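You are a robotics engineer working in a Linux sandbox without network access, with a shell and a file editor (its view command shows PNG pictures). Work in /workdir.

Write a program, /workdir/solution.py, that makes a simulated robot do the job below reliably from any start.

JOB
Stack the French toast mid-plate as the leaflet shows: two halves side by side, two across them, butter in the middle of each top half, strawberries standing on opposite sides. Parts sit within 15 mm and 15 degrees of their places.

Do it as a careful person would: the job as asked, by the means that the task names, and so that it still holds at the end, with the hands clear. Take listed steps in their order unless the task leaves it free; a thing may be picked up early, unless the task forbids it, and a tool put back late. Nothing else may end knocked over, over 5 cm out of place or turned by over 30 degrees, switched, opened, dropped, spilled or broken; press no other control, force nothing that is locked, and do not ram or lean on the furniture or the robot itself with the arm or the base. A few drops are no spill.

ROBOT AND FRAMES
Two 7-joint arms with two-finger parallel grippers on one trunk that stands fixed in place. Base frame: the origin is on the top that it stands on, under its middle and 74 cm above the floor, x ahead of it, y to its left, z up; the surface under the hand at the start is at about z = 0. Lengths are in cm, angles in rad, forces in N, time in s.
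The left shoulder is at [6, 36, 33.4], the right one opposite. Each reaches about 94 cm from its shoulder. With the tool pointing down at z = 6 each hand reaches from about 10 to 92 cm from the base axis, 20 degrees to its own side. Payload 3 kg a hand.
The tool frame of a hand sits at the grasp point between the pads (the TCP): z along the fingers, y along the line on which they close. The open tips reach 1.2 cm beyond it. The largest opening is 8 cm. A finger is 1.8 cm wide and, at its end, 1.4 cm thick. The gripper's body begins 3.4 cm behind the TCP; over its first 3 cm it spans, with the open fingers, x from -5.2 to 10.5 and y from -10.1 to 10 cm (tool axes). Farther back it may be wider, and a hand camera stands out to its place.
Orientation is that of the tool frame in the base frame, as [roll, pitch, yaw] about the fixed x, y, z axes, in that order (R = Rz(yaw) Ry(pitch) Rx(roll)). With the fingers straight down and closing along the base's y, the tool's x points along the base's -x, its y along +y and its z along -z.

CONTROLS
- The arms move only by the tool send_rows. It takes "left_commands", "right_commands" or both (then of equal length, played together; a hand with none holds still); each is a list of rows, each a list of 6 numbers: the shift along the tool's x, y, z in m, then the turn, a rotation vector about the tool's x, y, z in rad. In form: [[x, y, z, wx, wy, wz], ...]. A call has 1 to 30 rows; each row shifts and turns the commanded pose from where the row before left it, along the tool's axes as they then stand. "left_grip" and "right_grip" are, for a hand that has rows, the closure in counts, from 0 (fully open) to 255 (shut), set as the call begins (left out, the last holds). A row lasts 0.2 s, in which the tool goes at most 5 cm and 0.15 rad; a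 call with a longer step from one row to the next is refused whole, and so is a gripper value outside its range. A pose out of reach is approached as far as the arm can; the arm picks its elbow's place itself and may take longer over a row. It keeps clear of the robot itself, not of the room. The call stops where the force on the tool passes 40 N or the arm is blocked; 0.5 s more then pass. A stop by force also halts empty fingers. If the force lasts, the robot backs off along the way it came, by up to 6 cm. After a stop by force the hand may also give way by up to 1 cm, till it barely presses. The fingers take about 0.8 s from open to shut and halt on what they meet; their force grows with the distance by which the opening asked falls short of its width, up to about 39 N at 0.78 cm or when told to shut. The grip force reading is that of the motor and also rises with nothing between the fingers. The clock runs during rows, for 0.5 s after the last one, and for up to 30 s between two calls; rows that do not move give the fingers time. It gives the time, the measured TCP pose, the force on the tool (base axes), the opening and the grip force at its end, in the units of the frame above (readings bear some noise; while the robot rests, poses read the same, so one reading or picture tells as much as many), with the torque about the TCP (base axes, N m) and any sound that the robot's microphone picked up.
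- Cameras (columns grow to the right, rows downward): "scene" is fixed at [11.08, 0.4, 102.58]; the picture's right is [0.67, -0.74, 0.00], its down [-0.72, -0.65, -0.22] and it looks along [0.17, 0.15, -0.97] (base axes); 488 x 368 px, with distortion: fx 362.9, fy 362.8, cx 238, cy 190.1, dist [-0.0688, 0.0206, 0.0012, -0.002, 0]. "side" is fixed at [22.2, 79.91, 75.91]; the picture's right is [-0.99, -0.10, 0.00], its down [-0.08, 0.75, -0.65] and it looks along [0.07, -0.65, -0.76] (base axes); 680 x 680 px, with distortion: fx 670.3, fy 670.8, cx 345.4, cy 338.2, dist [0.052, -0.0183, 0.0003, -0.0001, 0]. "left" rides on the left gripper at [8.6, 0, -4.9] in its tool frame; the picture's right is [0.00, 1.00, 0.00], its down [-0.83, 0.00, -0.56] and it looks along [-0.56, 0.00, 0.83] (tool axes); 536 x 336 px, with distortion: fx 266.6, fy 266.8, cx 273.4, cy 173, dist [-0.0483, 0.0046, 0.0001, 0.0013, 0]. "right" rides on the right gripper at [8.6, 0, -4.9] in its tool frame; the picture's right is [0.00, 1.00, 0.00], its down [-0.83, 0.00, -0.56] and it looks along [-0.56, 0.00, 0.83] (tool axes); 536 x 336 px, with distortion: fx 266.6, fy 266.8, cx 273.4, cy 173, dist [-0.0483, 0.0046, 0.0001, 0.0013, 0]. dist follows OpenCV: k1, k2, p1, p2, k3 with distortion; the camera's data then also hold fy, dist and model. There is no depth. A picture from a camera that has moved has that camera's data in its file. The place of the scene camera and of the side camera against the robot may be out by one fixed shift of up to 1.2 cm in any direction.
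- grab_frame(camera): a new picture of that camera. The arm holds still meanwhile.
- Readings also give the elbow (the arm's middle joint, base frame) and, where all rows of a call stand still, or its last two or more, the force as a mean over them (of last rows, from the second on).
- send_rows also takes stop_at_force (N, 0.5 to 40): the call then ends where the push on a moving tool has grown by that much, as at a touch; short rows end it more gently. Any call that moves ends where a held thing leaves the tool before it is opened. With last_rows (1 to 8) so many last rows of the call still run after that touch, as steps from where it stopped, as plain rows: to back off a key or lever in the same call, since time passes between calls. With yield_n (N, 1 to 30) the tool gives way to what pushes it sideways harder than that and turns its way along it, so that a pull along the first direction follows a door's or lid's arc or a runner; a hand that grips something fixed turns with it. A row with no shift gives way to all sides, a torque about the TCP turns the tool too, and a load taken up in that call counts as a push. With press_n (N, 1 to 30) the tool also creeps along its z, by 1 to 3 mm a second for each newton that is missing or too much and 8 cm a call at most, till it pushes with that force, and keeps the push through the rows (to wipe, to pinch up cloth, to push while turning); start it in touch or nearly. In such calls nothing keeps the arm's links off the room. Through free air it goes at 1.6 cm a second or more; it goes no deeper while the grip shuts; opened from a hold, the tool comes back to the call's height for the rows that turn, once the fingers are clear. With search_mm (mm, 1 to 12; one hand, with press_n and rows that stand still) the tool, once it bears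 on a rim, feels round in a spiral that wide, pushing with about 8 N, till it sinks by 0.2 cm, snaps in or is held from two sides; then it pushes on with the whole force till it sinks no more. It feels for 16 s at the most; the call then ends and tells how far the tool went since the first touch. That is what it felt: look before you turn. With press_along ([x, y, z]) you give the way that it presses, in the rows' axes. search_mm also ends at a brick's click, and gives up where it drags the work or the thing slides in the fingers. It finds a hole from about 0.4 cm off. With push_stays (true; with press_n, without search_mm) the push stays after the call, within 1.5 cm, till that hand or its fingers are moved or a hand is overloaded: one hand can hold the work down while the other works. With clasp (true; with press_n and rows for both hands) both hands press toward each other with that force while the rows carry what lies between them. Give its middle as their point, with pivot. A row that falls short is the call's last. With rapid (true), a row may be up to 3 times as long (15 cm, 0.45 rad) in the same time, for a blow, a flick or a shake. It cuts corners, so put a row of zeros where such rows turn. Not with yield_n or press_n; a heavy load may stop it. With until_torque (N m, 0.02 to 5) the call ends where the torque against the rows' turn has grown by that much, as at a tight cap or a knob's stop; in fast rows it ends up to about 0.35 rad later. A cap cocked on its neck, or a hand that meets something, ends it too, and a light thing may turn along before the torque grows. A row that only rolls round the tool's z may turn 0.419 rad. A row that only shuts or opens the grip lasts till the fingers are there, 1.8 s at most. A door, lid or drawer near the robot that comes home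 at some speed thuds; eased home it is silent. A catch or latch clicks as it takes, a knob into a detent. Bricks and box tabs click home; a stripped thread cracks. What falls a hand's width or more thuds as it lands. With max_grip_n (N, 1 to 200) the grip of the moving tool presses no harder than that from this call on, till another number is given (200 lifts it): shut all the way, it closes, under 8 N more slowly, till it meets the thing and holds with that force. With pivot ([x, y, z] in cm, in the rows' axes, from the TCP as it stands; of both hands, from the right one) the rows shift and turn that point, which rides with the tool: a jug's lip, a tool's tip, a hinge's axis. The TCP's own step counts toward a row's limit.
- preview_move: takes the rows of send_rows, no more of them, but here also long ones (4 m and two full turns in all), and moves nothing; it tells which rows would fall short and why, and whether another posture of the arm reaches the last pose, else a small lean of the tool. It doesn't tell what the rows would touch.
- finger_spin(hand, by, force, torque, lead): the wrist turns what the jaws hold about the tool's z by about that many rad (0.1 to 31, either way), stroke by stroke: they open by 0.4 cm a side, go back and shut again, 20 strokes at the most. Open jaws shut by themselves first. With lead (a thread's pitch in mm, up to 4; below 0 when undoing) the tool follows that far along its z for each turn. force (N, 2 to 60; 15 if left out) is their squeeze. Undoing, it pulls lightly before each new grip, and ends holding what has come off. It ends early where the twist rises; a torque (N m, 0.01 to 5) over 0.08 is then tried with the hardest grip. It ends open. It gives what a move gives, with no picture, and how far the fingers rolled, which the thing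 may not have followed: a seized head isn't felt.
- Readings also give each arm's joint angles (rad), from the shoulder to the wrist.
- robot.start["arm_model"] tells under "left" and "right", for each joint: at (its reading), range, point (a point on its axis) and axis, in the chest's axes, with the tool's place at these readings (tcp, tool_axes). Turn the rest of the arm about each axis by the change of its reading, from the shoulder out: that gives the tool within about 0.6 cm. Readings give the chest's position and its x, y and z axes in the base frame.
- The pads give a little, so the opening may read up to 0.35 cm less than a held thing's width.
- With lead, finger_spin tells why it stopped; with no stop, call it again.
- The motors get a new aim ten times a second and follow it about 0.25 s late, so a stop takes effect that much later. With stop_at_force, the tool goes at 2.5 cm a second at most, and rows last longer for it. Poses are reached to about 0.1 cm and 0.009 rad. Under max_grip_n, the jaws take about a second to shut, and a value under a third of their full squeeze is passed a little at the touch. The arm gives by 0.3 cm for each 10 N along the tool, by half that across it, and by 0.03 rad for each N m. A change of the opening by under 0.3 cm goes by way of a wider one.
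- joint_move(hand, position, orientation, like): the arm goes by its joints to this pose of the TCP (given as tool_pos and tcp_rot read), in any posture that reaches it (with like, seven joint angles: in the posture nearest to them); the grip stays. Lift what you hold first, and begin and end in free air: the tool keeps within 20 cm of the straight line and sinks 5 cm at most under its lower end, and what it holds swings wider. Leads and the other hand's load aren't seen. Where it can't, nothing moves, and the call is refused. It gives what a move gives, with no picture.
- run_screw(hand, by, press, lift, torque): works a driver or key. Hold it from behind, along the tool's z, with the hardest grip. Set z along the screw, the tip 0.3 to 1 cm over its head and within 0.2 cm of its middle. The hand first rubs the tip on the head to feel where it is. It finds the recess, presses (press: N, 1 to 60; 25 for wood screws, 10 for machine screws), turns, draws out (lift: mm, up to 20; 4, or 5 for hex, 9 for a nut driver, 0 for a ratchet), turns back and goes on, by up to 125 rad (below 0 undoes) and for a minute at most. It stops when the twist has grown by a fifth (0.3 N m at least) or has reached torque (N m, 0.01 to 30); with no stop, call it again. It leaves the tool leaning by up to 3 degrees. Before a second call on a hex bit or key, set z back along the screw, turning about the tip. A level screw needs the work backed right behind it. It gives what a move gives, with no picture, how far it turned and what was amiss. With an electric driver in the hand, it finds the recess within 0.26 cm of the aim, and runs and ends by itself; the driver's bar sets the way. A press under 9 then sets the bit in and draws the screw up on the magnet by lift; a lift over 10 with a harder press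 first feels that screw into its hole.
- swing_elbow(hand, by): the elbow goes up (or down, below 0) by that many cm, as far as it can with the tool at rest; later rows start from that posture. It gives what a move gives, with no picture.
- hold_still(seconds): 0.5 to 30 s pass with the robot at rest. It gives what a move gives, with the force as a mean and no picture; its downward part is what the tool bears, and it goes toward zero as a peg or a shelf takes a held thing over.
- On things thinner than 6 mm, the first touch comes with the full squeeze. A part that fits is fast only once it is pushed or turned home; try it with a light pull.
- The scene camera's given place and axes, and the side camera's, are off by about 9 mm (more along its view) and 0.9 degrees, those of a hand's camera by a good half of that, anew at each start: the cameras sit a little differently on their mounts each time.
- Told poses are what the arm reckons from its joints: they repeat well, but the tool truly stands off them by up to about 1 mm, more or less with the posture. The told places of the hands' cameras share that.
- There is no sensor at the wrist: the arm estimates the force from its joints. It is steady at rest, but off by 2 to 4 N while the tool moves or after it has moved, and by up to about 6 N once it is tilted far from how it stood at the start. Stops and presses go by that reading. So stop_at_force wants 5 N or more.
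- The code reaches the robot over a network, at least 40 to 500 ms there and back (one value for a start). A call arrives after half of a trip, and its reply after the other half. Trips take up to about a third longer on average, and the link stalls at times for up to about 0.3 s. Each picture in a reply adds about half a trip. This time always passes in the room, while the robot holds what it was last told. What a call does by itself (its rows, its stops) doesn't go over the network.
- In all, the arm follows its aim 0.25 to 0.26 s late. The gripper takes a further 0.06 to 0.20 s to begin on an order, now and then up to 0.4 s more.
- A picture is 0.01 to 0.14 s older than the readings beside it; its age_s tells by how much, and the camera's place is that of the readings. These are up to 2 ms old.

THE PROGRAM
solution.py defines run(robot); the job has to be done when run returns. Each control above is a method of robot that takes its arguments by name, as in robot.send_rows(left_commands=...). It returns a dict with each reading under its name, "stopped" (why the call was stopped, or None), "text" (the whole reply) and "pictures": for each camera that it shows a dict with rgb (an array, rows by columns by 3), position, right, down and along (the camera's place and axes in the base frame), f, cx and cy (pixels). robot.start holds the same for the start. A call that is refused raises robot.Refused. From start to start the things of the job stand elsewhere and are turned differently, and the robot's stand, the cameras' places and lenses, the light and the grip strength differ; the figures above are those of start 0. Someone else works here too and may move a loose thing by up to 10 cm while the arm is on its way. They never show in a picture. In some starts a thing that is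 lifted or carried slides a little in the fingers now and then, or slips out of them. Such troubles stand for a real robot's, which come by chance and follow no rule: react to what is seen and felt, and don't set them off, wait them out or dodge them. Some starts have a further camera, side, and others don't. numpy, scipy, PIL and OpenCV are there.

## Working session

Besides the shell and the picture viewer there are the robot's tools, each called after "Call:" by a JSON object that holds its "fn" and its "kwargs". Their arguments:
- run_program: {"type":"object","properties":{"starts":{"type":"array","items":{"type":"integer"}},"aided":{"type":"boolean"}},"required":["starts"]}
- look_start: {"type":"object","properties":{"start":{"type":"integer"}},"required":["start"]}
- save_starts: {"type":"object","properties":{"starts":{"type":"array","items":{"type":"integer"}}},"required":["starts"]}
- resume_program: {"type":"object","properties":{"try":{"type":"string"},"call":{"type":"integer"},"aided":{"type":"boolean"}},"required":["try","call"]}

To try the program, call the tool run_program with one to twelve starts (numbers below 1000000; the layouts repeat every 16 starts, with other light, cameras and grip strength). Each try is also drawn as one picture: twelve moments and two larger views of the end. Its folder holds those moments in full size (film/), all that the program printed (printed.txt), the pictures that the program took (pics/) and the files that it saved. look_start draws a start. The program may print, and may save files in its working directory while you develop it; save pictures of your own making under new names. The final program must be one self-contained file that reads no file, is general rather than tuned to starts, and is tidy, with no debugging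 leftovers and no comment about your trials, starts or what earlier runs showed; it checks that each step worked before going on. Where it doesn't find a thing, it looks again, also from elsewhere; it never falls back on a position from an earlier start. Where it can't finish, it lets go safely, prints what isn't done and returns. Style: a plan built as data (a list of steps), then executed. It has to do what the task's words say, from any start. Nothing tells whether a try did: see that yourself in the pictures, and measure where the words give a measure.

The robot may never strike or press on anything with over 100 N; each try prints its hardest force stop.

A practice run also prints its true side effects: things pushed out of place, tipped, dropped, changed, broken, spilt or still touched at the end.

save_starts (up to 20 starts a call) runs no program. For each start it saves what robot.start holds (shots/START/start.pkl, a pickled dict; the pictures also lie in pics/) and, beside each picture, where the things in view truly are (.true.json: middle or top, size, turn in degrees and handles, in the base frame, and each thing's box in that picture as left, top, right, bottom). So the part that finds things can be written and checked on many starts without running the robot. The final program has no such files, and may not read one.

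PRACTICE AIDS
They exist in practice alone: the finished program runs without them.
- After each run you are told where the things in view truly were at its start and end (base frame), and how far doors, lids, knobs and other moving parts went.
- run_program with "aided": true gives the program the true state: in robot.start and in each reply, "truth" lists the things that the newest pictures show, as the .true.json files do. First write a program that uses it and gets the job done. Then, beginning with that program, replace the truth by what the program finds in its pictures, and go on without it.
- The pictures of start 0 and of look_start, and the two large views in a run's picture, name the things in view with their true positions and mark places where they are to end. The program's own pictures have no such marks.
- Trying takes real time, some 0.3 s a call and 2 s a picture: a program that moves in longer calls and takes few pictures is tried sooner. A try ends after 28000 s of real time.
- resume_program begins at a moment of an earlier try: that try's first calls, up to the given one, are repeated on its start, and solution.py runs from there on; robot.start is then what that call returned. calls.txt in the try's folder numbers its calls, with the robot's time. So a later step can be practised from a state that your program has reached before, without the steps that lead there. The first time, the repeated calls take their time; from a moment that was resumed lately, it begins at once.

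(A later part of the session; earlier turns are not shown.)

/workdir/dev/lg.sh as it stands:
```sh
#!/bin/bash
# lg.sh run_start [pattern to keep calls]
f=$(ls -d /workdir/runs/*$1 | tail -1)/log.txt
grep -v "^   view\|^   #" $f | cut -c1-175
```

```bash
cd /workdir; cat src/p4_vision.py
```

```text
# ---------------------------------------------------------------- seeing

PLATE_TINT = np.array([-0.17, -0.10])
FINGER_SHADOW = np.vstack([FINGER, lattice([-1.5, 1.5], [0.0, 3.5], [-3.5])])
OUTLINE_POINTS = 48
SIGHT_STEPS = np.array([0.5, 1.0, 1.7, 2.6, 3.8, 5.5])[:, None, None]


@dataclass
class Camera:
    """How a hand camera differs from its data: shift and turn on its mount (own axes), and colour cast."""
    mount: np.ndarray = field(default_factory=lambda: np.zeros(6))
    tint: np.ndarray = field(default_factory=lambda: np.zeros(2))


def disc(radius):
    return cv2.getStructuringElement(cv2.MORPH_ELLIPSE, (2 * radius + 1, 2 * radius + 1))


class View:
    """One picture of a hand camera, without its lens distortion."""

    def __init__(self, picture, camera, pose, gap):
        self.focal, self.centre = np.array([picture["f"], picture["fy"]]), np.array([picture["cx"], picture["cy"]])
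        matrix = np.vstack([np.column_stack([np.diag(self.focal), self.centre]), UP])
        self.shape = picture["rgb"].shape[:2]
        lens = cv2.initUndistortRectifyMap(matrix, np.array(picture["dist"], float), None, matrix, self.shape[::-1],
                                           cv2.CV_32FC1)
        rgb = cv2.remap(np.asarray(picture["rgb"], np.float32), *lens, cv2.INTER_LINEAR, borderMode=cv2.BORDER_REPLICATE)
        self.log = np.log(cv2.GaussianBlur(rgb, (0, 0), 0.8) + 6)
        self.told = np.array(picture["position"]), np.array([picture[axis] for axis in ("right", "down", "along")]).T
        self.fingers = [pose[0] + ((FINGER_SHADOW + gap / 2 * Y) * [1, side, 1]) @ pose[1].T for side in (1, -1)]
        self.camera, self.tint = camera, None
        self.on_plate = self.in_pan = False
        self.refresh()

    def refresh(self):
        """Takes over what is now known of the camera."""
        p, R = self.told
        self.p, self.R = p + R @ self.camera.mount[:3], R @ from_vector(self.camera.mount[3:])
        if self.tint is not self.camera.tint:
            self.tint, self.edge_maps = self.camera.tint, {}
        self.blocked = self.cover(self.fingers, 5)

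    def note_dishes(self, scene):
        """Notes where the plate and the pan are, for against them even toast in glare or deep shade can be told."""
        self.on_plate, self.in_pan = (self.cover([dish.p + 0.92 * kind.shape for dish in scene.all(kind)], 0) > 0
                                      for kind in (PLATE, PAN))
        self.edge_maps.pop(TOAST, None)

    def project(self, points):
        local = (points - self.p) @ self.R
        return local[..., :2] / np.maximum(local[..., 2:], 0.5) * self.focal + self.centre, local[..., 2]

    def rays(self, pixels):
        return np.insert((pixels - self.centre) / self.focal, 2, 1, axis=-1) @ self.R.T

    def at_height(self, pixel, z):
        ray = self.rays(pixel)
        return self.p + ray * (z - self.p[2]) / min(ray[2], -0.05)

    def cover(self, hulls, margin):
        """The pixels that these convex bodies take up."""
        mask = np.zeros(self.shape, np.uint8)
        for points in hulls:
            cv2.fillConvexPoly(mask, cv2.convexHull(np.round(self.project(points)[0]).astype(np.int32)), 1)
        return cv2.dilate(mask, disc(margin))

    def sample(self, image, pixels, outside):
        return ndimage.map_coordinates(image, np.moveaxis(pixels, -1, 0)[::-1], order=1, cval=outside, output=float)

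    def shows(self, points):
        pixels, depth = self.project(points)
        return (self.sample(self.blocked, pixels, 1) < 0.5) & (depth > 2)

    def chroma(self):
        """Logarithms of red over green and of green over blue."""
        return np.moveaxis(self.log[..., :2] - self.log[..., 1:] - self.tint, -1, 0)

    def wood(self):
        red, green = self.chroma()
        return (np.abs(green - 1.15 * red) < 0.12) & (red > 0.12) & (red < 0.45)

    def mask(self, kind):
        """The pixels of this kind's colour."""
        red, green = self.chroma()
        warm, yellow, shade = red + green, green - 1.2 * red, self.shade()
        if kind is PLATE:
            return (red < 0.03) & (warm < 0.05) & (green < 0.1) & (yellow > -0.02) & (shade > -0.7)
        if kind is PAN:
            return (shade < -0.55) & (warm < 0.6) | (yellow > 0.2) & (ndimage.minimum_filter(shade, 25) < -0.5)
        if kind is BOARD:
            return ndimage.median_filter(green - 1.15 * red + 0.1 * shade, 5) < -0.11
        berry = red - 0.5 * green > 0.46
        if kind is BERRY:
            return berry
        pale = (np.abs(red - 0.05) < 0.15) & (green < 0.58 + 0.3 * np.minimum(red - 0.1, 0))
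        unblurred = shade > ndimage.maximum_filter(shade, 3) - 0.3
        if kind is BUTTER:
            return widened(pale & (yellow > 0.17) & (shade > -0.4), (yellow > 0.16) & (red > -0.1), 0.35) & unblurred
        golden = (yellow > 0.2) & (green > 0.5) & ~pale
        sure = (golden | (warm > 1.1) & ~berry) & (ndimage.uniform_filter(1.0 * golden, 15) > 0.06)
        maybe = (warm + 0.2 * shade > 0.52) & ~berry
        return (widened(sure, maybe, 0.5) | self.in_pan & maybe | self.on_plate & (warm > 0.35) & ~berry) & unblurred

    def shade(self):
        """Logarithm of the brightness against that of the table."""
        level, wood = self.log.mean(-1), self.wood()
        return level - np.percentile(level[wood] if wood.mean() > 0.02 else level, 65)

    def edges(self, kind):
        """Signed distance in pixels to the edge of the patches of this kind's colour, below 0 inside them."""
        if kind not in self.edge_maps:
            mask = cv2.morphologyEx((self.mask(kind) & (self.blocked == 0)).astype(np.uint8), cv2.MORPH_CLOSE, disc(1))
            mask = cv2.morphologyEx(fill_holes(mask, 0.012 if kind in PARTS else 1), cv2.MORPH_OPEN, disc(2))
            inside, outside = (cv2.distanceTransform(m, cv2.DIST_L2, cv2.DIST_MASK_PRECISE) for m in (mask, 1 - mask))
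            self.edge_maps[kind] = np.clip(np.where(mask, 0.5 - inside, outside - 0.5), -400, 400)
        return self.edge_maps[kind]

    def outline(self, thing):
        """Evenly spread points where the lines of sight graze the thing, and the outward normals there."""
        points = thing.points()
        pixels = self.project(points)[0]
        ring = cv2.convexHull(pixels.astype(np.float32), returnPoints=False)[:, 0]
        a, b = points[ring], points[np.roll(ring, -1)]
        lengths = np.linalg.norm(pixels[np.roll(ring, -1)] - pixels[ring], axis=1) + 1e-9
        ends = np.cumsum(lengths)
        along = (np.arange(OUTLINE_POINTS) + 0.5) / OUTLINE_POINTS * ends[-1]
        side = np.searchsorted(ends, along)
        grazed = b[side] + ((ends[side] - along) / lengths[side])[:, None] * (a - b)[side]
        normals = unit(np.cross(a - self.p, b - self.p))[side]
        return grazed, normals * np.sign(dot(normals, grazed - thing.p))[:, None]

    def misses(self, thing, grazed):
        """How far each point of an outline lies outside the patch of its colour, and how far it well might."""
        pixels, depth = self.project(grazed)
        miss, pixel = self.sample(self.edges(thing.kind), pixels, 0), depth / self.focal[0]
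        if thing.kind is BUTTER and thing.bottom > 2.4:  # on toast, its sides may take the toast's colour
            rim = grazed * [1, 1, 0] + thing.points()[:, 2].max() * UP
            rim_miss = self.sample(self.edges(BUTTER), self.project(rim)[0], 0)
            miss = np.where(np.abs(rim_miss) < np.abs(miss), rim_miss, miss)
        return miss * pixel, pixel + 0.015 * thing.kind.size[1]


def widened(sure, maybe, share):
    """The sure pixels, and those patches of the others of which at least this share is sure."""
    count, labels = cv2.connectedComponents((sure | maybe).astype(np.uint8), connectivity=4)
    shares = np.bincount(labels[sure], minlength=count) / np.maximum(np.bincount(labels.ravel(), minlength=count), 1)
    return sure | (shares > share)[labels]


def fill_holes(mask, share):
    """Fills the holes of a mask that are smaller than this share of the picture."""
    _, labels, stats, _ = cv2.connectedComponentsWithStats(1 - mask, connectivity=4)
    small = stats[:, cv2.CC_STAT_AREA] < share * mask.size
    small[np.concatenate([labels[0], labels[-1], labels[:, 0], labels[:, -1]])] = False
    return mask | small[labels].astype(np.uint8)


def stiffness(shifts, degrees, axes=np.eye(3)):
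    """How firmly a pose is known, from its spread along and about the given axes."""
    both = np.kron(np.eye(2), axes)
    return both @ np.diag(np.concatenate([shifts, np.radians(degrees)]) ** -2.0) @ both.T


RESTING = stiffness([30, 30, 0.1], [0.3, 0.3, 200])
LOOSE = stiffness([30, 30, 0.4], [60, 60, 200])
UNMOVED = stiffness([0.3, 0.3, 0.2], [2, 2, 4])
UNSEEN, BELIEVED, UNUSUAL, UNLIKELY = 0.55, 0.5, 0.03, 0.15  # degrees of doubt
ODD, DENIED = 0.22, 0.4                                     # degrees of surprise


class Matcher:
    """Finds the poses at which the outlines of things match the patches of their colour in some views."""

    def __init__(self, views, scene, kind):
        self.views, self.scene, self.kind = views, scene, kind
        self.twins = [view.cover([twin.points() for twin in scene.all(kind)], 2) for view in views]

    def evidence(self, thing, careful):
        """Misses of the outline's visible points in units of their play, their slopes by the pose, and the rest's count."""
        misses, slopes, unseen = [np.zeros(0)], [np.zeros((0, 6))], 0
        near = [other for other in self.scene.things if careful and other.distance(thing.points()).min() < 4]
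        for view, twins in zip(self.views, self.twins):
            grazed, normals = view.outline(thing)
            seen = view.shows(grazed)
            if seen.mean() < 0.25:
                continue
            seen &= view.sample(twins, view.project(grazed)[0], 0) < 0.5
            for other in near:
                seen &= other.distance(grazed + SIGHT_STEPS * unit(view.p - grazed)).min(0) > 0
            miss, play = view.misses(thing, grazed)
            misses.append((miss / play)[seen])
            slopes.append((np.hstack([normals, np.cross(grazed - thing.p, normals)]) / play[:, None])[seen])
            unseen += (~seen).sum()
        return np.concatenate(misses), np.concatenate(slopes), unseen

    def fit(self, thing, firmness, softness, careful=False, anchor=None):
        """Moves a thing onto its patches, held to the anchor, or else to a floor at its tilt."""
        thing = replace(thing, views=self.views)
        for soft in softness:
            misses, slopes, _ = self.evidence(thing, careful)
            weights = 0.3 / (1 + (misses / soft) ** 2)
            strain = self.strain(thing, anchor)
            damping = np.diag([0.5, 0.5, 0.5, 4, 4, 4])
            step = -np.linalg.solve(slopes.T * weights @ slopes + firmness + damping,
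                                    slopes.T * weights @ misses + firmness @ strain)
            thing.p, thing.R = thing.p + step[:3], from_vector(step[3:]) @ thing.R
        misses, _, unseen = self.evidence(thing, careful)
        strain = self.strain(thing, anchor)
        costs = np.minimum(np.abs(misses) / 2.5, 1).sum() + UNSEEN * (unseen + 1) + 0.3 * strain @ firmness @ strain
        thing.doubt = costs / (len(misses) + unseen + 1)
        return thing

    def strain(self, thing, anchor):
        if anchor:
            return np.concatenate([thing.p - anchor.p, to_vector(thing.R @ anchor.R.T)])
        gaps = thing.bottom - np.array(self.scene.floors(thing.p) if thing.kind in PARTS else [0.0])
        return np.concatenate([UP * gaps[np.abs(gaps).argmin()], to_vector(thing.R @ thing.at_rest().T)])

    def surprise(self, thing):
        """How far the views speak against a thing being where it was: by its outline, or by a shift."""
        nearby = self.fit(thing, UNMOVED, (3, 2, 1), True, thing)
        misses, _, unseen = self.evidence(nearby, True)
        if len(misses) <= unseen:
            return 0.0
        return max(np.mean(np.abs(misses) > 2.5), 0.7 * np.linalg.norm(nearby.p - thing.p))

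    def best(self, guesses):
        """The best match from some rough poses: lying level as a rule, or else propped on something."""
        level = [guess for guess in guesses if turn_size(guess.R @ guess.at_rest().T) < 0.05]
        fits = [self.settled(self.polish(level, RESTING))] if level else []
        if self.kind in PARTS:
            propped = self.polish([guess for guess in guesses if guess not in level] + fits, LOOSE)
            fits.append(replace(propped, doubt=1.15 * propped.doubt + (UNUSUAL if self.scene.props(propped) else UNLIKELY)))
        return min(fits, key=lambda thing: thing.doubt)

    def settled(self, thing):
        thing.R = thing.at_rest()
        thing.p = thing.p - self.strain(thing, None)[:3]
        return thing

    def polish(self, guesses, firmness):
        rough = sorted((self.fit(guess, firmness, (12, 8, 5, 3, 2)) for guess in guesses), key=lambda thing: thing.doubt)
        fine = (self.fit(thing, firmness, (3, 2, 1.5, 1, 1, 1, 1), careful=True) for thing in rough[:3])
        return min(fine, key=lambda thing: thing.doubt)

    def guesses(self, p):
        """Rough poses of all likely turns about a point."""
        kind = self.kind
        turns = [turn(UP, yaw) for yaw in range(0, kind.symmetry or 1, 30)]
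        turns += [turn(UP, yaw) @ turn(X, tilt) for tilt in kind.tilts[1:] + kind.props for yaw in range(0, 360, 45)]
        slack = (kind.size[0] - kind.size[1]) / 2
        return [Thing(kind, p + shift * R[:, 0], R) for R in turns for shift in ({-slack, 0, slack} if slack > 0 else [0])]

    def seeds(self):
        """Points at the middles of patches that are about as wide as this kind and that nothing known explains."""
        found = []
        for view in self.views:
            known = self.scene.all(*{self.kind, BUTTER} if self.kind is TOAST else [self.kind])
            spare = (view.edges(self.kind) < 0) & (view.cover([thing.points() for thing in known], 3) == 0)
            depth = cv2.distanceTransform(np.pad(spare, 1).astype(np.uint8), cv2.DIST_L2, 5)[1:-1, 1:-1]
            while depth.max() > 3:
                row, column = np.unravel_index(depth.argmax(), depth.shape)
                pixel, radius = np.array([column, row]), depth[row, column]
                cv2.circle(depth, (int(column), int(row)), int(2.2 * radius) + 2, 0, -1)
                for p in self.landings(view, pixel):
                    width = 2 * radius * view.project(p)[1] / view.focal[0] / self.kind.size[:2].min()
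                    if 0.4 < width < 1.7 and (WORK_AREA[0] < p[:2]).all() and (p[:2] < WORK_AREA[1]).all():
                        found.append((abs(width - 1.1), p))
        return [p for _, p in sorted(found, key=lambda item: item[0])]

    def landings(self, view, pixel):
        """Where a thing seen at this pixel may rest."""
        half = self.kind.size[2] / 2
        if self.kind in GROUND:
            return [view.at_height(pixel, half)]
        levels = {round(z, 1) for height in (1, 3.5, 6) for z in self.scene.floors(view.at_height(pixel, height))}
        places = [view.at_height(pixel, z + half) for z in levels]
        return [p for p in places if abs(self.scene.floors(p)[-1] + half - p[2]) < 1.3] or [view.at_height(pixel, half)]

    def discover(self):
        """The best match among the patches that nothing known explains, or None."""
        tried, best = [], None
        for p in self.seeds():
            if len(tried) < 6 and all(np.linalg.norm(p - other) > 0.4 * self.kind.size[1] for other in tried):
                tried.append(p)
                thing = self.best(self.guesses(p))
                if thing.doubt < (best.doubt if best else BELIEVED) and self.scene.has_room(thing):
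                    best = thing
                if best and best.doubt < 0.6 * BELIEVED:
                    break
        return best


def in_sight(thing, view):
    return view.shows(view.outline(thing)[0]).mean() > (0.8 if thing.kind in PARTS else 0.45)


def update(scene, views, focus=(), kinds=GROUND + PARTS):
    """Brings the scene up to date: refits things in focus or out of place, drops the gone and finds the missing."""
    for kind in kinds:
        for view in views if kind is TOAST else []:
            view.note_dishes(scene)
        for thing in scene.all(kind):
            showing = [view for view in views if in_sight(thing, view)]
            close = [view for view in showing if np.linalg.norm(view.p - thing.p) < 27 + kind.size[0]]
            if thing in focus and showing:
                refit(scene, thing, views, True)
            elif Matcher(close, scene.without(thing), kind).surprise(thing) > DENIED:
                refit(scene, thing, views, all(view.sample(view.edges(kind), view.project(thing.p[None])[0], 0) > 0
                                               for view in showing))
        known = len(scene.all(kind))
        while len(scene.all(kind)) < kind.count and (thing := Matcher(views, scene, kind).discover()):
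            scene.things.append(thing)
        for thing in scene.all(kind)[known:] if kind.count > 1 else []:
            refit(scene, thing, views, True)


def refit(scene, thing, views, may_be_gone):
    """Matches a known thing anew, together with its earlier views where they agree."""
    rest = scene.without(thing)
    matcher = Matcher(views, rest, thing.kind)
    guesses = [replace(thing, R=thing.at_rest()), thing, *matcher.guesses(thing.p)]
    better = matcher.best(guesses)
    earlier = [view for view in thing.views if view not in views and in_sight(thing, view)]
    if earlier:
        joint = Matcher(views + earlier[:3], rest, thing.kind).best([better, *guesses])
        if matcher.fit(joint, UNMOVED, (1,), True, joint).doubt < better.doubt + 0.08:
            better = replace(joint, doubt=min(joint.doubt, better.doubt))
    if better.doubt >= BELIEVED and thing.kind in GROUND:
        better = matcher.discover() or thing
    if better.doubt < BELIEVED:
        vars(thing).update(vars(better))
    elif may_be_gone:
        scene.things.remove(thing)


def map_clutter(scene, views):
    """Notes where the views show something other than the bare table or a known thing."""
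    low, high = WORK_AREA
    cells = lattice(np.arange(low[0], high[0]), np.arange(low[1], high[1]), [0])
    votes = np.zeros(len(cells))
    for view in views:
        pixels = view.project(cells)[0]
        open_to_view = view.shows(cells) & (view.sample(view.cover([t.points() for t in scene.things], 3), pixels, 1) == 0)
        votes += open_to_view * (1 - 2 * view.sample(1.0 * (view.wood() & (view.shade() > -1.0)), pixels, 0))
    cluttered = ndimage.binary_opening(votes.reshape((high - low).astype(int)) > 0.5, np.ones((2, 2)))
    scene.clutter = ndimage.distance_transform_edt(~cluttered) - 0.5


def calibrate(camera, views, plate):
    """Sets a camera's mount and colour cast so that its views agree on the plate, and moves the plate there."""
    inner = plate.p + lattice(np.arange(-7, 8), np.arange(-7, 8), [0])
    colours = [[view.sample(layer, view.project(inner)[0], 0)[view.shows(inner)] for layer in view.chroma()]
               for view in views]
    camera.tint = camera.tint + np.median(np.hstack(colours), 1) - PLATE_TINT
    spread = np.array([0.35] * 3 + [np.radians(0.4)] * 3 + [2.0, 2.0, 0.5])
    state, origin = np.concatenate([camera.mount, np.zeros(3)]), plate.p
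    for soft in (5, 3, 2, 1, 0.7, 0.5, 0.5):
        normal, pull = np.diag(spread ** -2.0), state / spread ** 2
        for view in views:
            view.refresh()
            grazed, normals = view.outline(plate)
            pixels, depth = view.project(grazed)
            per_cm = view.focal[0] / depth[:, None]
            miss = view.sample(view.edges(PLATE), pixels, 0) + state[8]
            slopes = np.hstack([-normals @ view.R * per_cm, -np.cross(grazed - view.p, normals) @ view.R * per_cm,
                                normals[:, :2] * per_cm, np.ones_like(per_cm)])
            weights = view.shows(grazed) / (1 + (miss / soft) ** 2)
            normal, pull = normal + slopes.T * weights @ slopes, pull + slopes.T * weights @ miss
        state = state - np.linalg.solve(normal, pull)
        camera.mount, plate.p = state[:6], origin + [*state[6:8], 0]
```

```bash
cd /workdir; ls dev; cat dev/debug.py dev/x_grip.py dev/t_plan.py dev/t_stand.py dev/lib.py dev/sub.py
```

```text
__pycache__
base.py
collect.py
data.py
debug.py
dig.py
geo.py
lg.sh
lib.py
mk_scenes.py
mont.py
scenes.pkl
show.py
sub.py
t_berry.py
t_bias.py
t_col.py
t_col2.py
t_feat.py
t_fit.py
t_ik.py
t_mask.py
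t_masks.py
t_one.py
t_p2.py
t_p3.py
t_plan.py
t_rim.py
t_stand.py
x_grip.py


# ======== development logging
import pickle as _pk, time as _tm, traceback as _tb
np.set_printoptions(precision=2, suppress=True, linewidth=220)
def _log(*a): open('log.txt', 'a').write(' '.join(map(str, a)).replace('np.float64','') + '\n')
_print = print
def print(*a): _log('PRINT', *a); _print(*[str(x)[:150] for x in a])
_D = dict(views=[], obs=[], truth=[], n=0, job=None)
_NM = {PLATE: 'plate', PAN: 'skillet', BOARD: 'board', TOAST: 'toast', BUTTER: 'butter', BERRY: 'straw'}
def _yl(R): return f'y{(np.degrees(np.arctan2(R[1,1],R[0,1]))+90)%360-180:.0f} l{np.degrees(np.arcsin(R[2,0])):.0f}'
def _th(t):
    s = f'{t.kind.name[:6]} {t.p} yaw {t.yaw:.0f} tilt {t.tilt:.0f} d {t.doubt:.2f}'
    ts = [g for g in _D['truth'] if _NM[t.kind] in g['name']]
    if ts and t.kind is not PAN:
        g = min(ts, key=lambda g: np.linalg.norm(g['centre'] - t.p)); sy = t.kind.symmetry
        s += f"  ERR {t.p - g['centre']} dyaw {((t.yaw - g['yaw'] + sy / 2) % sy - sy / 2) if sy else 0:.0f} ttilt {g['tilt']:.0f}"
    return s
class _R:
    def __init__(s, r): s.r = r; s.start = r.start; s.Refused = r.Refused
    def __getattr__(s, name):
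        def f(**k):
            _D['n'] += 1
            try: r = getattr(s.r, name)(**k)
            except s.Refused as e: _log('   #', _D['n'], name, 'REFUSED', e); raise
            if name == 'grab_frame':
                _D['pic'] = r['pictures'][k['camera']]; _D['truth'] = _D['truth'][-0:] if 'truth' not in r else [g for g in _D['truth'] if g.get('n', 0) > _D['n'] - 8 and not any(h['name'] == g['name'] and np.linalg.norm(np.subtract(h['centre'], g['centre'])) < 2.2 for h in r['truth'])] + [dict(g, n=_D['n']) for g in r['truth']]
            elif name == 'preview_move':
                if 'fall short' in r['text']: _log('   #', _D['n'], 'preview', r['text'][:200].replace('\n', ' '))
            else:
                h = k.get('hand') or ('left' if 'left_commands' in k else 'right'); R = Rotation.from_euler('xyz', r[h + '_tcp_rot']).as_matrix()
                _log('   #', _D['n'], f"t{r['clock']:.0f}", name[:5], h[0], len(k.get(h + '_commands', [])), {a: b for a, b in k.items() if a.endswith('grip') or a.startswith('stop')} or '', np.array(r[h + '_tool_pos']), _yl(R), 'F', np.array(r[h + '_force']), 'gap', r[h + '_finger_gap'], 'sq', r[h + '_grip_force'], 'STOP ' + r['stopped'] if r['stopped'] else '', *[l for l in r['text'].split('\n') if 'sound' in l or 'heard' in l])
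            return r
        return f
def _wrap(cls, name, before=None, after=None):
    f = getattr(cls, name)
    def g(self, *a, **k):
        st = before(self, *a, **k) if before else None
        r = f(self, *a, **k)
        if after: after(self, st, r, *a, **k)
        return r
    setattr(cls, name, g)
def _look(self, st, v, hand):
    v.n = len(_D['views']); _D['views'].append(dict(hand=hand, pic=_D['pic'], pose=self.pose(hand), gap=self.gap(hand), truth=list(_D['truth']), call=_D['n'])); _log('   view', v.n, hand, 'call', _D['n'])
_wrap(Hands, 'look', None, _look)
def _snap(sc): return [(t.kind.name, t.p.copy(), t.R.copy(), [v.n for v in t.views]) for t in sc.things]
_update = update
def update(scene, views, focus=(), kinds=GROUND + PARTS):
    was = {t: (t.p.copy(), t.R.copy()) for t in scene.things}; t0 = _tm.process_time()
    _D['obs'].append(dict(things=_snap(scene), views=[v.n for v in views], focus=[i for i, t in enumerate(scene.things) if t in focus], kinds=[k.name for k in kinds]))
    _update(scene, views, focus, kinds); _D['obs'][-1]['after'] = _snap(scene)
    for t in scene.things:
        if t not in was or t in focus and t.kind in kinds or np.abs(was[t][0] - t.p).max() > 1e-6: _log('  obs', len(_D['obs']) - 1, 'NEW' if t not in was else 'fit' if t in focus else 'DENIED', _th(t), '' if t not in was else f'moved {np.linalg.norm(was[t][0] - t.p):.2f}')
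    for t in was:
        if t not in scene.things: _log('  obs', len(_D['obs']) - 1, 'GONE', _th(t))
_sur = Job.surprise
def _den(self, thing, views):
    r = _sur(self, thing, views); M = Matcher(views, self.scene.without(thing), thing.kind)
    t = M.fit(thing, UNMOVED, (3, 2, 1), True, thing); m, _, u = M.evidence(t, True)
    _log('  SURPRISE' if r > ODD else '   # surprise', _tb.extract_stack()[-2].name, f'{r:.2f}', [v.n for v in views], 'seen', len(m), 'unseen', u, 'bad', (np.abs(m) > 2.5).sum(), 'shift', t.p - thing.p, _th(thing))
    return r
Job.surprise = _den
for _n in ('carry', 'push'):
    _wrap(Job, _n, lambda s, m, n=_n: _log(' ', n.upper(), m.hand, m.part.kind.name, m.part.p, _yl(m.path[0][1]), f'gap {m.gap:.1f}/{m.width or 0:.2f}', '->', m.result.p, _yl(m.path[-1][1]), 'tcp', m.path[0][0], m.path[-1][0]))
_next = next_step
def next_step(job):
    _D['job'] = job; s = _next(job); _log('STEP', s and s.title, job.tries[s], f'cpu {_tm.process_time():.0f} wall {_tm.time() - _D["t0"]:.0f}'); return s
_init = Trouble.__init__
def _ti(self, *a): _init(self, *a); _log('  TROUBLE', *a)
Trouble.__init__ = _ti
_run = run
def run(robot):
    _D['t0'] = _tm.time()
    try: _run(_R(robot))
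    except BaseException: _log(_tb.format_exc()); raise
    finally:
        j = _D['job']
        for t in j.scene.things: _log('END', _th(t))
        _log('END cpu', round(_tm.process_time()), 'wall', round(_tm.time() - _D['t0']), 'calls', _D['n'], 'pics', len(_D['views']))
        _pk.dump(dict(views=_D['views'], obs=_D['obs'], cams={h: (c.mount, c.tint) for h, c in j.hands.cameras.items()}, clutter=j.scene.clutter), open('run.pkl', 'wb'))

def _run(robot):
    import os
    job = _D['job'] = Job(robot); H = job.hands; job.look_around(None); sc = job.scene; r = robot.r; st = int(os.getcwd().split('start')[-1])
    def g(h, gap, **k):
        t0 = H.reading['clock']; a = H.reading = r.send_rows(**{h + '_commands': [[0.] * 6] * k.pop('n', 1), h + '_grip': closure(gap)}, **k)
        return f"{a[h+'_finger_gap']:.2f}/{a[h+'_grip_force']:.1f}{'!' if a['stopped'] else ''}"
    top = {0: 8, 10: 10, 14: 12, 11: 15}[st]
    for k, part in enumerate(sorted(sc.all(BUTTER), key=lambda t: t.p[1])):
        job.inspect(part)
        G = grasps(sc, job.arms, part)[0]; h = G.hand; hover, q, _ = way_in(sc, job.arms[h], G.pose, G.gap); job.travel(h, hover, q); _log('GRIP empty', g(h, 0, max_grip_n=200)); H.grip(h, G.gap); H.move(h, [shifted(G.pose, 2.5 * UP), G.pose], step=1); w = G.width
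        for n, reps in ((2, 14), (1, 10)) if k else ((2, 2), (6, 1), (2, 2), (top, 1), (2, 3)):
            out = []
            for i in range(reps): out.append(g(h, 0, max_grip_n=n)); g(h, w + (1.7 if i % 2 else 1))
            _log('GRIP', part.p, n, ' '.join(out))
        job.withdraw(h)
exec(open('dev/lib.py').read())
import time
S=pickle.load(open('dev/scenes.pkl','rb'))
K={k.name:k for k in GROUND+PARTS}
STEPS=[(TOAST,(-3.65,0,.5),90),(TOAST,(3.65,0,.5),90),(TOAST,(0,-3.65,2.7),0),(TOAST,(0,3.65,2.7),0),(BUTTER,(0,-2.7,4.9),0),(BUTTER,(0,2.7,4.9),0),(BERRY,(0,-7.8,.5),0),(BERRY,(0,7.8,.5),0)]
def load(n):
    st=pickle.load(open(f'shots/{n}/start.pkl','rb')); arms={h:Arm(st,h) for h in HANDS}
    sc=Scene([a.base for a in arms.values()],[Thing(K[a],p.copy(),R.copy()) for a,p,R in S[n][0]],S[n][1])
    for t in sc.things:
        if turn_size(t.R@t.at_rest().T)<.05: Matcher([],sc.without(t),t.kind).settled(t)
    return sc,arms
def yawof(R): return (np.degrees(np.arctan2(R[1,1],R[0,1]))+90)%360-180
def leanof(R): return np.degrees(np.arcsin(R[2,0]))
def show(m): return f'{m.hand} yaw {yawof(m.path[0][1]):.0f} lean {leanof(m.path[0][1]):.0f} gap {m.gap:.1f}/{m.width or 0:.1f} z {m.path[0][0][2]:.1f} -> {m.result.p} yaw {yawof(m.path[-1][1]):.0f} lean {leanof(m.path[-1][1]):.0f} h {max(p[2] for p,R in m.path):.1f} n {len(m.path)}'
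def sim(n):
    sc,arms=load(n); pl=sc.all(PLATE)[0]; done=[]
    for i,(kind,off,yaw) in enumerate(STEPS):
        spot=pl.p*[1,1,0]+off
        part=min((t for t in sc.all(kind) if t not in done),key=lambda t:min([g.cost for g in grasps(sc,arms,t)]+[NO_WAY])+2*(not t.upright)+.02*np.linalg.norm(t.p-spot))
        for k in range(5):
            t0=time.time(); m=next(chain(advances(sc,arms,part,spot[None],yaw),detours(sc,arms,part,spot[None],yaw,[t for t in sc.all(*PARTS) if t not in done])),None); dt=time.time()-t0
            if m is None: print(n,i,kind.name,part.p,round(part.tilt),'NONE',f'{dt:.1f}s'); return
            there=np.linalg.norm((m.result.p-spot)[:2])<.3; sc.working=arms[m.hand]
            if '-v' in sys.argv or not there or abs(leanof(m.path[0][1]))>25 or m.path[0][0][2]-m.part.bottom>2.2:
                print(n,i,m.part.kind.name[:6],m.part.p,round(m.part.tilt),show(m),f'{dt:.1f}s',flush=True)
            vars(m.part).update(vars(m.result))
            if there: break
        else: print('LOOP'); return
        done.append(part)
        if i in(1,3):
            for t in done[-2:]:
                d=-unit((t.p-pl.p)*[1,1,0]); m=next(pushes(sc,arms,t,Thing(TOAST,t.p+.95*d,t.R),d),None)
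                if m is None or '-v' in sys.argv or abs(leanof(m.path[0][1]))>10: print(n,i,'nudge',m and show(m))
                t.p+=.95*d
if __name__=='__main__':
    for n in [int(a) for a in sys.argv[1:] if a[0]!='-'] or range(16): sim(n)
exec(open('dev/lib.py').read())
st=pickle.load(open('shots/5/start.pkl','rb')); arm=Arm(st,'left'); sc=Scene(BASES)
for p,y,l in (([14.43,-17.24,10.92],-30,16),([14.15,-15,18.68],-30,16),([13.85,-14,18],-30,16),([14.65,-15.9,12.6],-100,0),([13.2,-15.8,12.5],120,23),([12.93,-21.03,1.65],15,16),([12.9,-13.58,1.85],-145,0)):
    p=np.array(p)[None]; R=tool_turn(y,l)[None]; q,c=arm.postures(p,R); b=arm.link_balls(q)
    print(p[0],y,l,q[0],c,'balls',(sc.clearances(b)[1]-LINK_RADII)[0],'hand',sc.clearances(hand_points(p,R,8.))[1].min())
import sys; sys.path.insert(0,'/workdir/dev')
from data import *
from mont import mont
exec(''.join(open(f).read() for f in sorted(glob.glob('/workdir/src/p[1-5]_*.py'))))
def mk(v,cam=None):
    w=View(v['pic'],cam or Camera(),v['pose'],v['gap']); w.rgb=np.clip(np.exp(w.log)-6,0,255).astype(np.uint8); return w
def tint(d,hand):
    pl=np.array(things(d,'plate')[0]['centre']); o=[]
    for v in d['views']:
        if v['hand']==hand and v['tag']=='cal':
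            w=mk(v); u=w.project(pl+lattice(np.arange(-7,8.),np.arange(-7,8.),[-.6]))[0]
            o.append([np.median(w.sample(c,u,0)) for c in w.chroma()])
    return np.mean(o,0)-PLATE_TINT
COL={PLATE:(255,120,0),PAN:(0,255,0),BOARD:(255,0,255),TOAST:(0,255,255),BUTTER:(255,255,255),BERRY:(255,255,0)}
def draw(w,kinds=COL,fits=()):
    im=np.ascontiguousarray(w.rgb[:,:,::-1]); im[cv2.morphologyEx(w.blocked,cv2.MORPH_GRADIENT,disc(1))>0]=(90,90,90)
    for k in kinds: im[np.abs(w.edges(k)-.5)<.3]=COL[k]
    for t in fits:
        for u in w.project(w.outline(t)[0])[0]: cv2.circle(im,(int(round(u[0])),int(round(u[1]))),1 if t.kind in GROUND else 0,(0,0,255) if t.kind is not BERRY else (0,255,0),-1)
    return im
NAME={PLATE:'plate',PAN:'skillet',BOARD:'board',TOAST:'toast',BUTTER:'butter',BERRY:'straw'}
BASES=[np.array([6,36.]),np.array([6,-36.])]
def err(d,t):
    ts=things(d,NAME[t.kind])
    if not ts: return None
    g=min(ts,key=lambda g:np.linalg.norm(g['centre']-t.p)); e=t.p-g['centre']
    if t.kind is PAN: e=e+8.45*np.array([-np.cos(np.radians(g['yaw'])),-np.sin(np.radians(g['yaw'])),0]); e[2]=0
    tl=t.tilt if t.kind is BERRY else min(t.tilt,180-t.tilt); gt=g['tilt'] if t.kind is BERRY else min(g['tilt'],180-g['tilt'])
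    sy=t.kind.symmetry; ey=((t.yaw-g['yaw']+sy/2)%sy-sy/2)*(1) if sy and gt<5 else 0
    return e,tl,gt,ey
def setup(d):
    sc=Scene(BASES); cams={h:Camera() for h in HANDS}; V=[mk(v,cams[v['hand']]) for v in d['views']]
    for w,v in zip(V,d['views']): w.tag,w.hand=v['tag'],v['hand']
    update(sc,[w for w in V if w.tag=='survey'],kinds=[PLATE]); pl=sc.all(PLATE)[0]; P=[]
    for h in HANDS:
        calibrate(cams[h],[w for w in V if w.hand==h and w.tag in('survey','cal') and in_sight(pl,w)],pl); P.append(err(d,pl)[0][:2])
        for w in V:
            if w.hand==h: w.refresh()
    return sc,cams,V,P
def crop(w,t,im,size=260,span=None):
    u,z=w.project(t.p); h=(span or t.kind.size[0]*.85)*w.focal[0]/z; s=size/(2*h)
    return cv2.warpAffine(im,np.array([[-s,0,size/2+s*u[0]],[0,-s,size/2+s*u[1]]]),(size,size),flags=cv2.INTER_NEAREST)
def true(d,kind):
    return [(Thing(kind,np.array(g['centre'],float),turn(UP,g['yaw'])),g) for g in things(d,NAME[kind])]
def zoom(w,t,fits,size=260,span=None):
    u,z=w.project(t.p); h=(span or t.kind.size[0]*.85)*w.focal[0]/z; s=size/(2*h); M=np.array([[-s,0,size/2+s*u[0]],[0,-s,size/2+s*u[1]]])
    im=cv2.warpAffine(np.ascontiguousarray(w.rgb[:,:,::-1]),M,(size,size),flags=cv2.INTER_CUBIC)
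    e=cv2.warpAffine(w.edges(t.kind).astype(np.float32),M,(size,size)); im[np.abs(e)<.7/s]=(255,255,0)
    for f,c in zip(fits,((0,0,255),(0,255,0),(255,0,255),(255,255,255))):
        for q in w.project(w.outline(f)[0])[0]: cv2.circle(im,tuple(np.round(M@[*q,1]).astype(int)),1,c,-1)
    return im

KINDS={k.name:k for k in GROUND+PARTS}
class Run:
    def __init__(s,n):
        s.dir=sorted(glob.glob(f'/workdir/runs/*{n}' if 'start' in str(n) else f'/workdir/runs/{int(n):03d}_*'))[-1]; s.d=pickle.load(open(s.dir+'/run.pkl','rb')); s.cams={h:Camera(*c) for h,c in s.d['cams'].items()}; s.V={}
    def view(s,i):
        if i not in s.V: v=s.d['views'][i]; w=s.V[i]=mk(v,s.cams[v['hand']]); w.n=i; w.truth=v['truth']; w.note_dishes(Scene(BASES,[Thing(KINDS[n],p,R) for n,p,R,_ in [o for o in s.d['obs'] if 'after' in o and min(o['views'],default=0)<=i][-1]['after']]))
        return s.V[i]
    def obs(s,k,key='things'):
        o=s.d['obs'][k]; sc=Scene(BASES,[Thing(KINDS[n],p.copy(),R.copy(),0,[s.view(i) for i in vs]) for n,p,R,vs in o[key]],s.d['clutter'])
        return sc,[s.view(i) for i in o['views']],[sc.things[i] for i in o['focus']] if key=='things' else [],[KINDS[n] for n in o['kinds']]
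def th(t): return f'{t.kind.name[:6]} {t.p} yaw {t.yaw:.0f} tilt {t.tilt:.0f} d {t.doubt:.2f}'
def sub(f,*pairs):
    s=open(f).read()
    for a,b in zip(pairs[::2],pairs[1::2]):
        assert s.count(a)==1,(f,s.count(a),a)
        s=s.replace(a,b)
    open(f,'w').write(s)
def swap(f,a,b,new):
    s=open(f).read(); i=s.index(a); j=s.index(b,i) if b else len(s); open(f,'w').write(s[:i]+new+s[j:])
```

```bash
cd /workdir; dev/lg.sh 016_start9 | tail -50 | cut -c1-220; echo ------; dev/lg.sh 016_start12 | tail -60 | cut -c1-220
```

```text
  obs 45 fit butter [ 16.49 -32.72   1.3 ] yaw -91 tilt 90 d 0.14  ERR [-0.11 -0.02  0.  ] dyaw 1 ttilt 90 moved 0.02
  TROUBLE no way to get at the part
PRINT Could not lay butter on the left top half: no way to get at the part
STEP lay butter on the left top half 3 cpu 123 wall 537
  TROUBLE no way to get at the part
PRINT Could not lay butter on the left top half: no way to get at the part
STEP lay butter on the left top half 4 cpu 166 wall 612
  TROUBLE no way to get at the part
PRINT Could not lay butter on the left top half: no way to get at the part
STEP lay butter on the left top half 5 cpu 185 wall 643
  TROUBLE no way to get at the part
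PRINT Could not lay butter on the left top half: no way to get at the part
STEP lay butter on the left top half 6 cpu 195 wall 655
  TROUBLE no way to get at the part
PRINT Could not lay butter on the left top half: no way to get at the part
STEP lay butter on the left top half 7 cpu 205 wall 665
  TROUBLE no way to get at the part
PRINT Could not lay butter on the left top half: no way to get at the part
STEP lay butter on the left top half 8 cpu 215 wall 675
  TROUBLE no way to get at the part
PRINT Could not lay butter on the left top half: no way to get at the part
STEP lay butter on the left top half 9 cpu 224 wall 685
  TROUBLE no way to get at the part
PRINT Could not lay butter on the left top half: no way to get at the part
STEP lay butter on the left top half 10 cpu 234 wall 696
  TROUBLE no way to get at the part
PRINT Could not lay butter on the left top half: no way to get at the part
STEP lay butter on the left top half 11 cpu 245 wall 708
  TROUBLE no way to get at the part
PRINT Could not lay butter on the left top half: no way to get at the part
STEP lay butter on the left top half 12 cpu 255 wall 718
  TROUBLE no way to get at the part
PRINT Could not lay butter on the left top half: no way to get at the part
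STEP lay butter on the left top half 13 cpu 265 wall 729
  TROUBLE no way to get at the part
PRINT Could not lay butter on the left top half: no way to get at the part
STEP lay butter on the left top half 14 cpu 276 wall 740
PRINT Not done: lay butter on the left top half; stand a strawberry on the right; stand a strawberry on the left; check the finished plate
END plate [32.16  0.31  1.05] yaw -20 tilt 0 d 0.27  ERR [-0.04  0.01 -0.05] dyaw 0 ttilt 0
END pan [35.3  28.89  2.15] yaw -3 tilt 0 d 0.24
END board [ 27.12 -27.41   0.6 ] yaw -12 tilt 0 d 0.26  ERR [ 0.02 -0.11 -0.  ] dyaw -1 ttilt 0
END butter [ 16.49 -32.72   1.3 ] yaw -91 tilt 90 d 0.14  ERR [-0.11 -0.02  0.  ] dyaw 1 ttilt 90
END strawb [13.46 -7.24  1.8 ] yaw 0 tilt 0 d 0.12  ERR [-0.04 -0.14  0.  ] dyaw 0 ttilt 0
END toast  [29.47  0.47  1.6 ] yaw 90 tilt 0 d 0.16  ERR [-0.03 -0.03  0.  ] dyaw 0 ttilt 0
END toast  [34.87  0.44  1.6 ] yaw 90 tilt 0 d 0.20  ERR [-0.03 -0.06 -0.  ] dyaw -0 ttilt 0
END toast  [32.3  -2.47  3.8 ] yaw -0 tilt 0 d 0.38  ERR [ 0.1  -0.07  0.  ] dyaw -0 ttilt 0
END toast  [32.3   2.99  3.8 ] yaw -180 tilt 0 d 0.32  ERR [-0.   -0.01  0.  ] dyaw 0 ttilt 0
END butter [32.1  -2.52  5.7 ] yaw -0 tilt 0 d 0.13  ERR [-0.   -0.12  0.  ] dyaw -0 ttilt 0
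END strawb [ 24.54 -20.57   3.  ] yaw 7 tilt 0 d 0.20  ERR [-0.06 -0.07  0.  ] dyaw 0 ttilt 0
END cpu 276 wall 756 calls 356 pics 74
------
  TROUBLE the left hand cannot get there in any way
  TROUBLE no way to get at the part
PRINT Could not lay butter on the left top half: no way to get at the part
STEP lay butter on the left top half 5 cpu 92 wall 608
  TROUBLE no way to get at the part
PRINT Could not lay butter on the left top half: no way to get at the part
STEP lay butter on the left top half 6 cpu 104 wall 660
  TROUBLE the left hand fell short
  TROUBLE no way to get at the part
PRINT Could not lay butter on the left top half: no way to get at the part
STEP lay butter on the left top half 7 cpu 129 wall 734
  TROUBLE the left hand fell short
  TROUBLE the left hand cannot get there in any way
  TROUBLE the left hand fell short
  TROUBLE the left hand fell short
  TROUBLE no way to get at the part
PRINT Could not lay butter on the left top half: no way to get at the part
STEP lay butter on the left top half 8 cpu 145 wall 772
  TROUBLE the left hand cannot get there in any way
  TROUBLE the left hand fell short
  TROUBLE no way to get at the part
PRINT Could not lay butter on the left top half: no way to get at the part
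STEP lay butter on the left top half 9 cpu 166 wall 834
  TROUBLE the left hand fell short
  TROUBLE the left hand fell short
  TROUBLE no way to get at the part
PRINT Could not lay butter on the left top half: no way to get at the part
STEP lay butter on the left top half 10 cpu 188 wall 896
  TROUBLE the left hand fell short
  TROUBLE the left hand fell short
  TROUBLE no way to get at the part
PRINT Could not lay butter on the left top half: no way to get at the part
STEP lay butter on the left top half 11 cpu 212 wall 950
  TROUBLE the left hand cannot get there in any way
  TROUBLE the left hand cannot get there in any way
  TROUBLE the left hand cannot get there in any way
  TROUBLE no way to get at the part
PRINT Could not lay butter on the left top half: no way to get at the part
STEP lay butter on the left top half 12 cpu 233 wall 997
  TROUBLE no way to get at the part
PRINT Could not lay butter on the left top half: no way to get at the part
STEP lay butter on the left top half 13 cpu 250 wall 1047
  TROUBLE the left hand fell short
  TROUBLE no clear way for the left hand
  TROUBLE no way to get at the part
PRINT Could not lay butter on the left top half: no way to get at the part
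STEP lay butter on the left top half 14 cpu 275 wall 1104
PRINT Not done: lay butter on the left top half; stand a strawberry on the right; stand a strawberry on the left; check the finished plate
END plate [ 31.76 -16.4    1.05] yaw 12 tilt 0 d 0.23  ERR [-0.04 -0.   -0.05] dyaw 0 ttilt 0
END pan [35.5  13.86  2.15] yaw -2 tilt 0 d 0.24
END board [ 26.22 -43.11   0.6 ] yaw -180 tilt 0 d 0.24  ERR [-0.08 -0.11 -0.  ] dyaw 0 ttilt 0
END butter [ 14.8  -26.86   0.8 ] yaw 2 tilt 0 d 0.11  ERR [-0.   -0.06 -0.  ] dyaw 0 ttilt 0
END strawb [ 24.49 -31.03   1.41] yaw -166 tilt 108 d 0.11  ERR [ 0.09 -0.23  0.11] dyaw 0 ttilt 108
END toast  [ 29.03 -16.43   1.6 ] yaw 90 tilt 0 d 0.18  ERR [-0.07 -0.03  0.  ] dyaw 0 ttilt 0
END strawb [ 31.99 -40.35   3.  ] yaw -3 tilt 0 d 0.18  ERR [-0.11 -0.05 -0.  ] dyaw 0 ttilt 0
END toast  [ 34.48 -16.38   1.6 ] yaw 90 tilt 0 d 0.20  ERR [-0.02  0.02 -0.  ] dyaw -0 ttilt 0
END toast  [ 31.66 -19.22   3.8 ] yaw 0 tilt 0 d 0.39  ERR [-0.04 -0.12  0.  ] dyaw 0 ttilt 0
END toast  [ 31.81 -13.84   3.8 ] yaw 0 tilt 0 d 0.46  ERR [-0.09 -0.14  0.  ] dyaw 0 ttilt 0
END butter [ 31.97 -19.14   5.7 ] yaw -180 tilt 0 d 0.17  ERR [ 0.07 -0.04  0.  ] dyaw 0 ttilt 0
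END cpu 275 wall 1107 calls 613 pics 66
```

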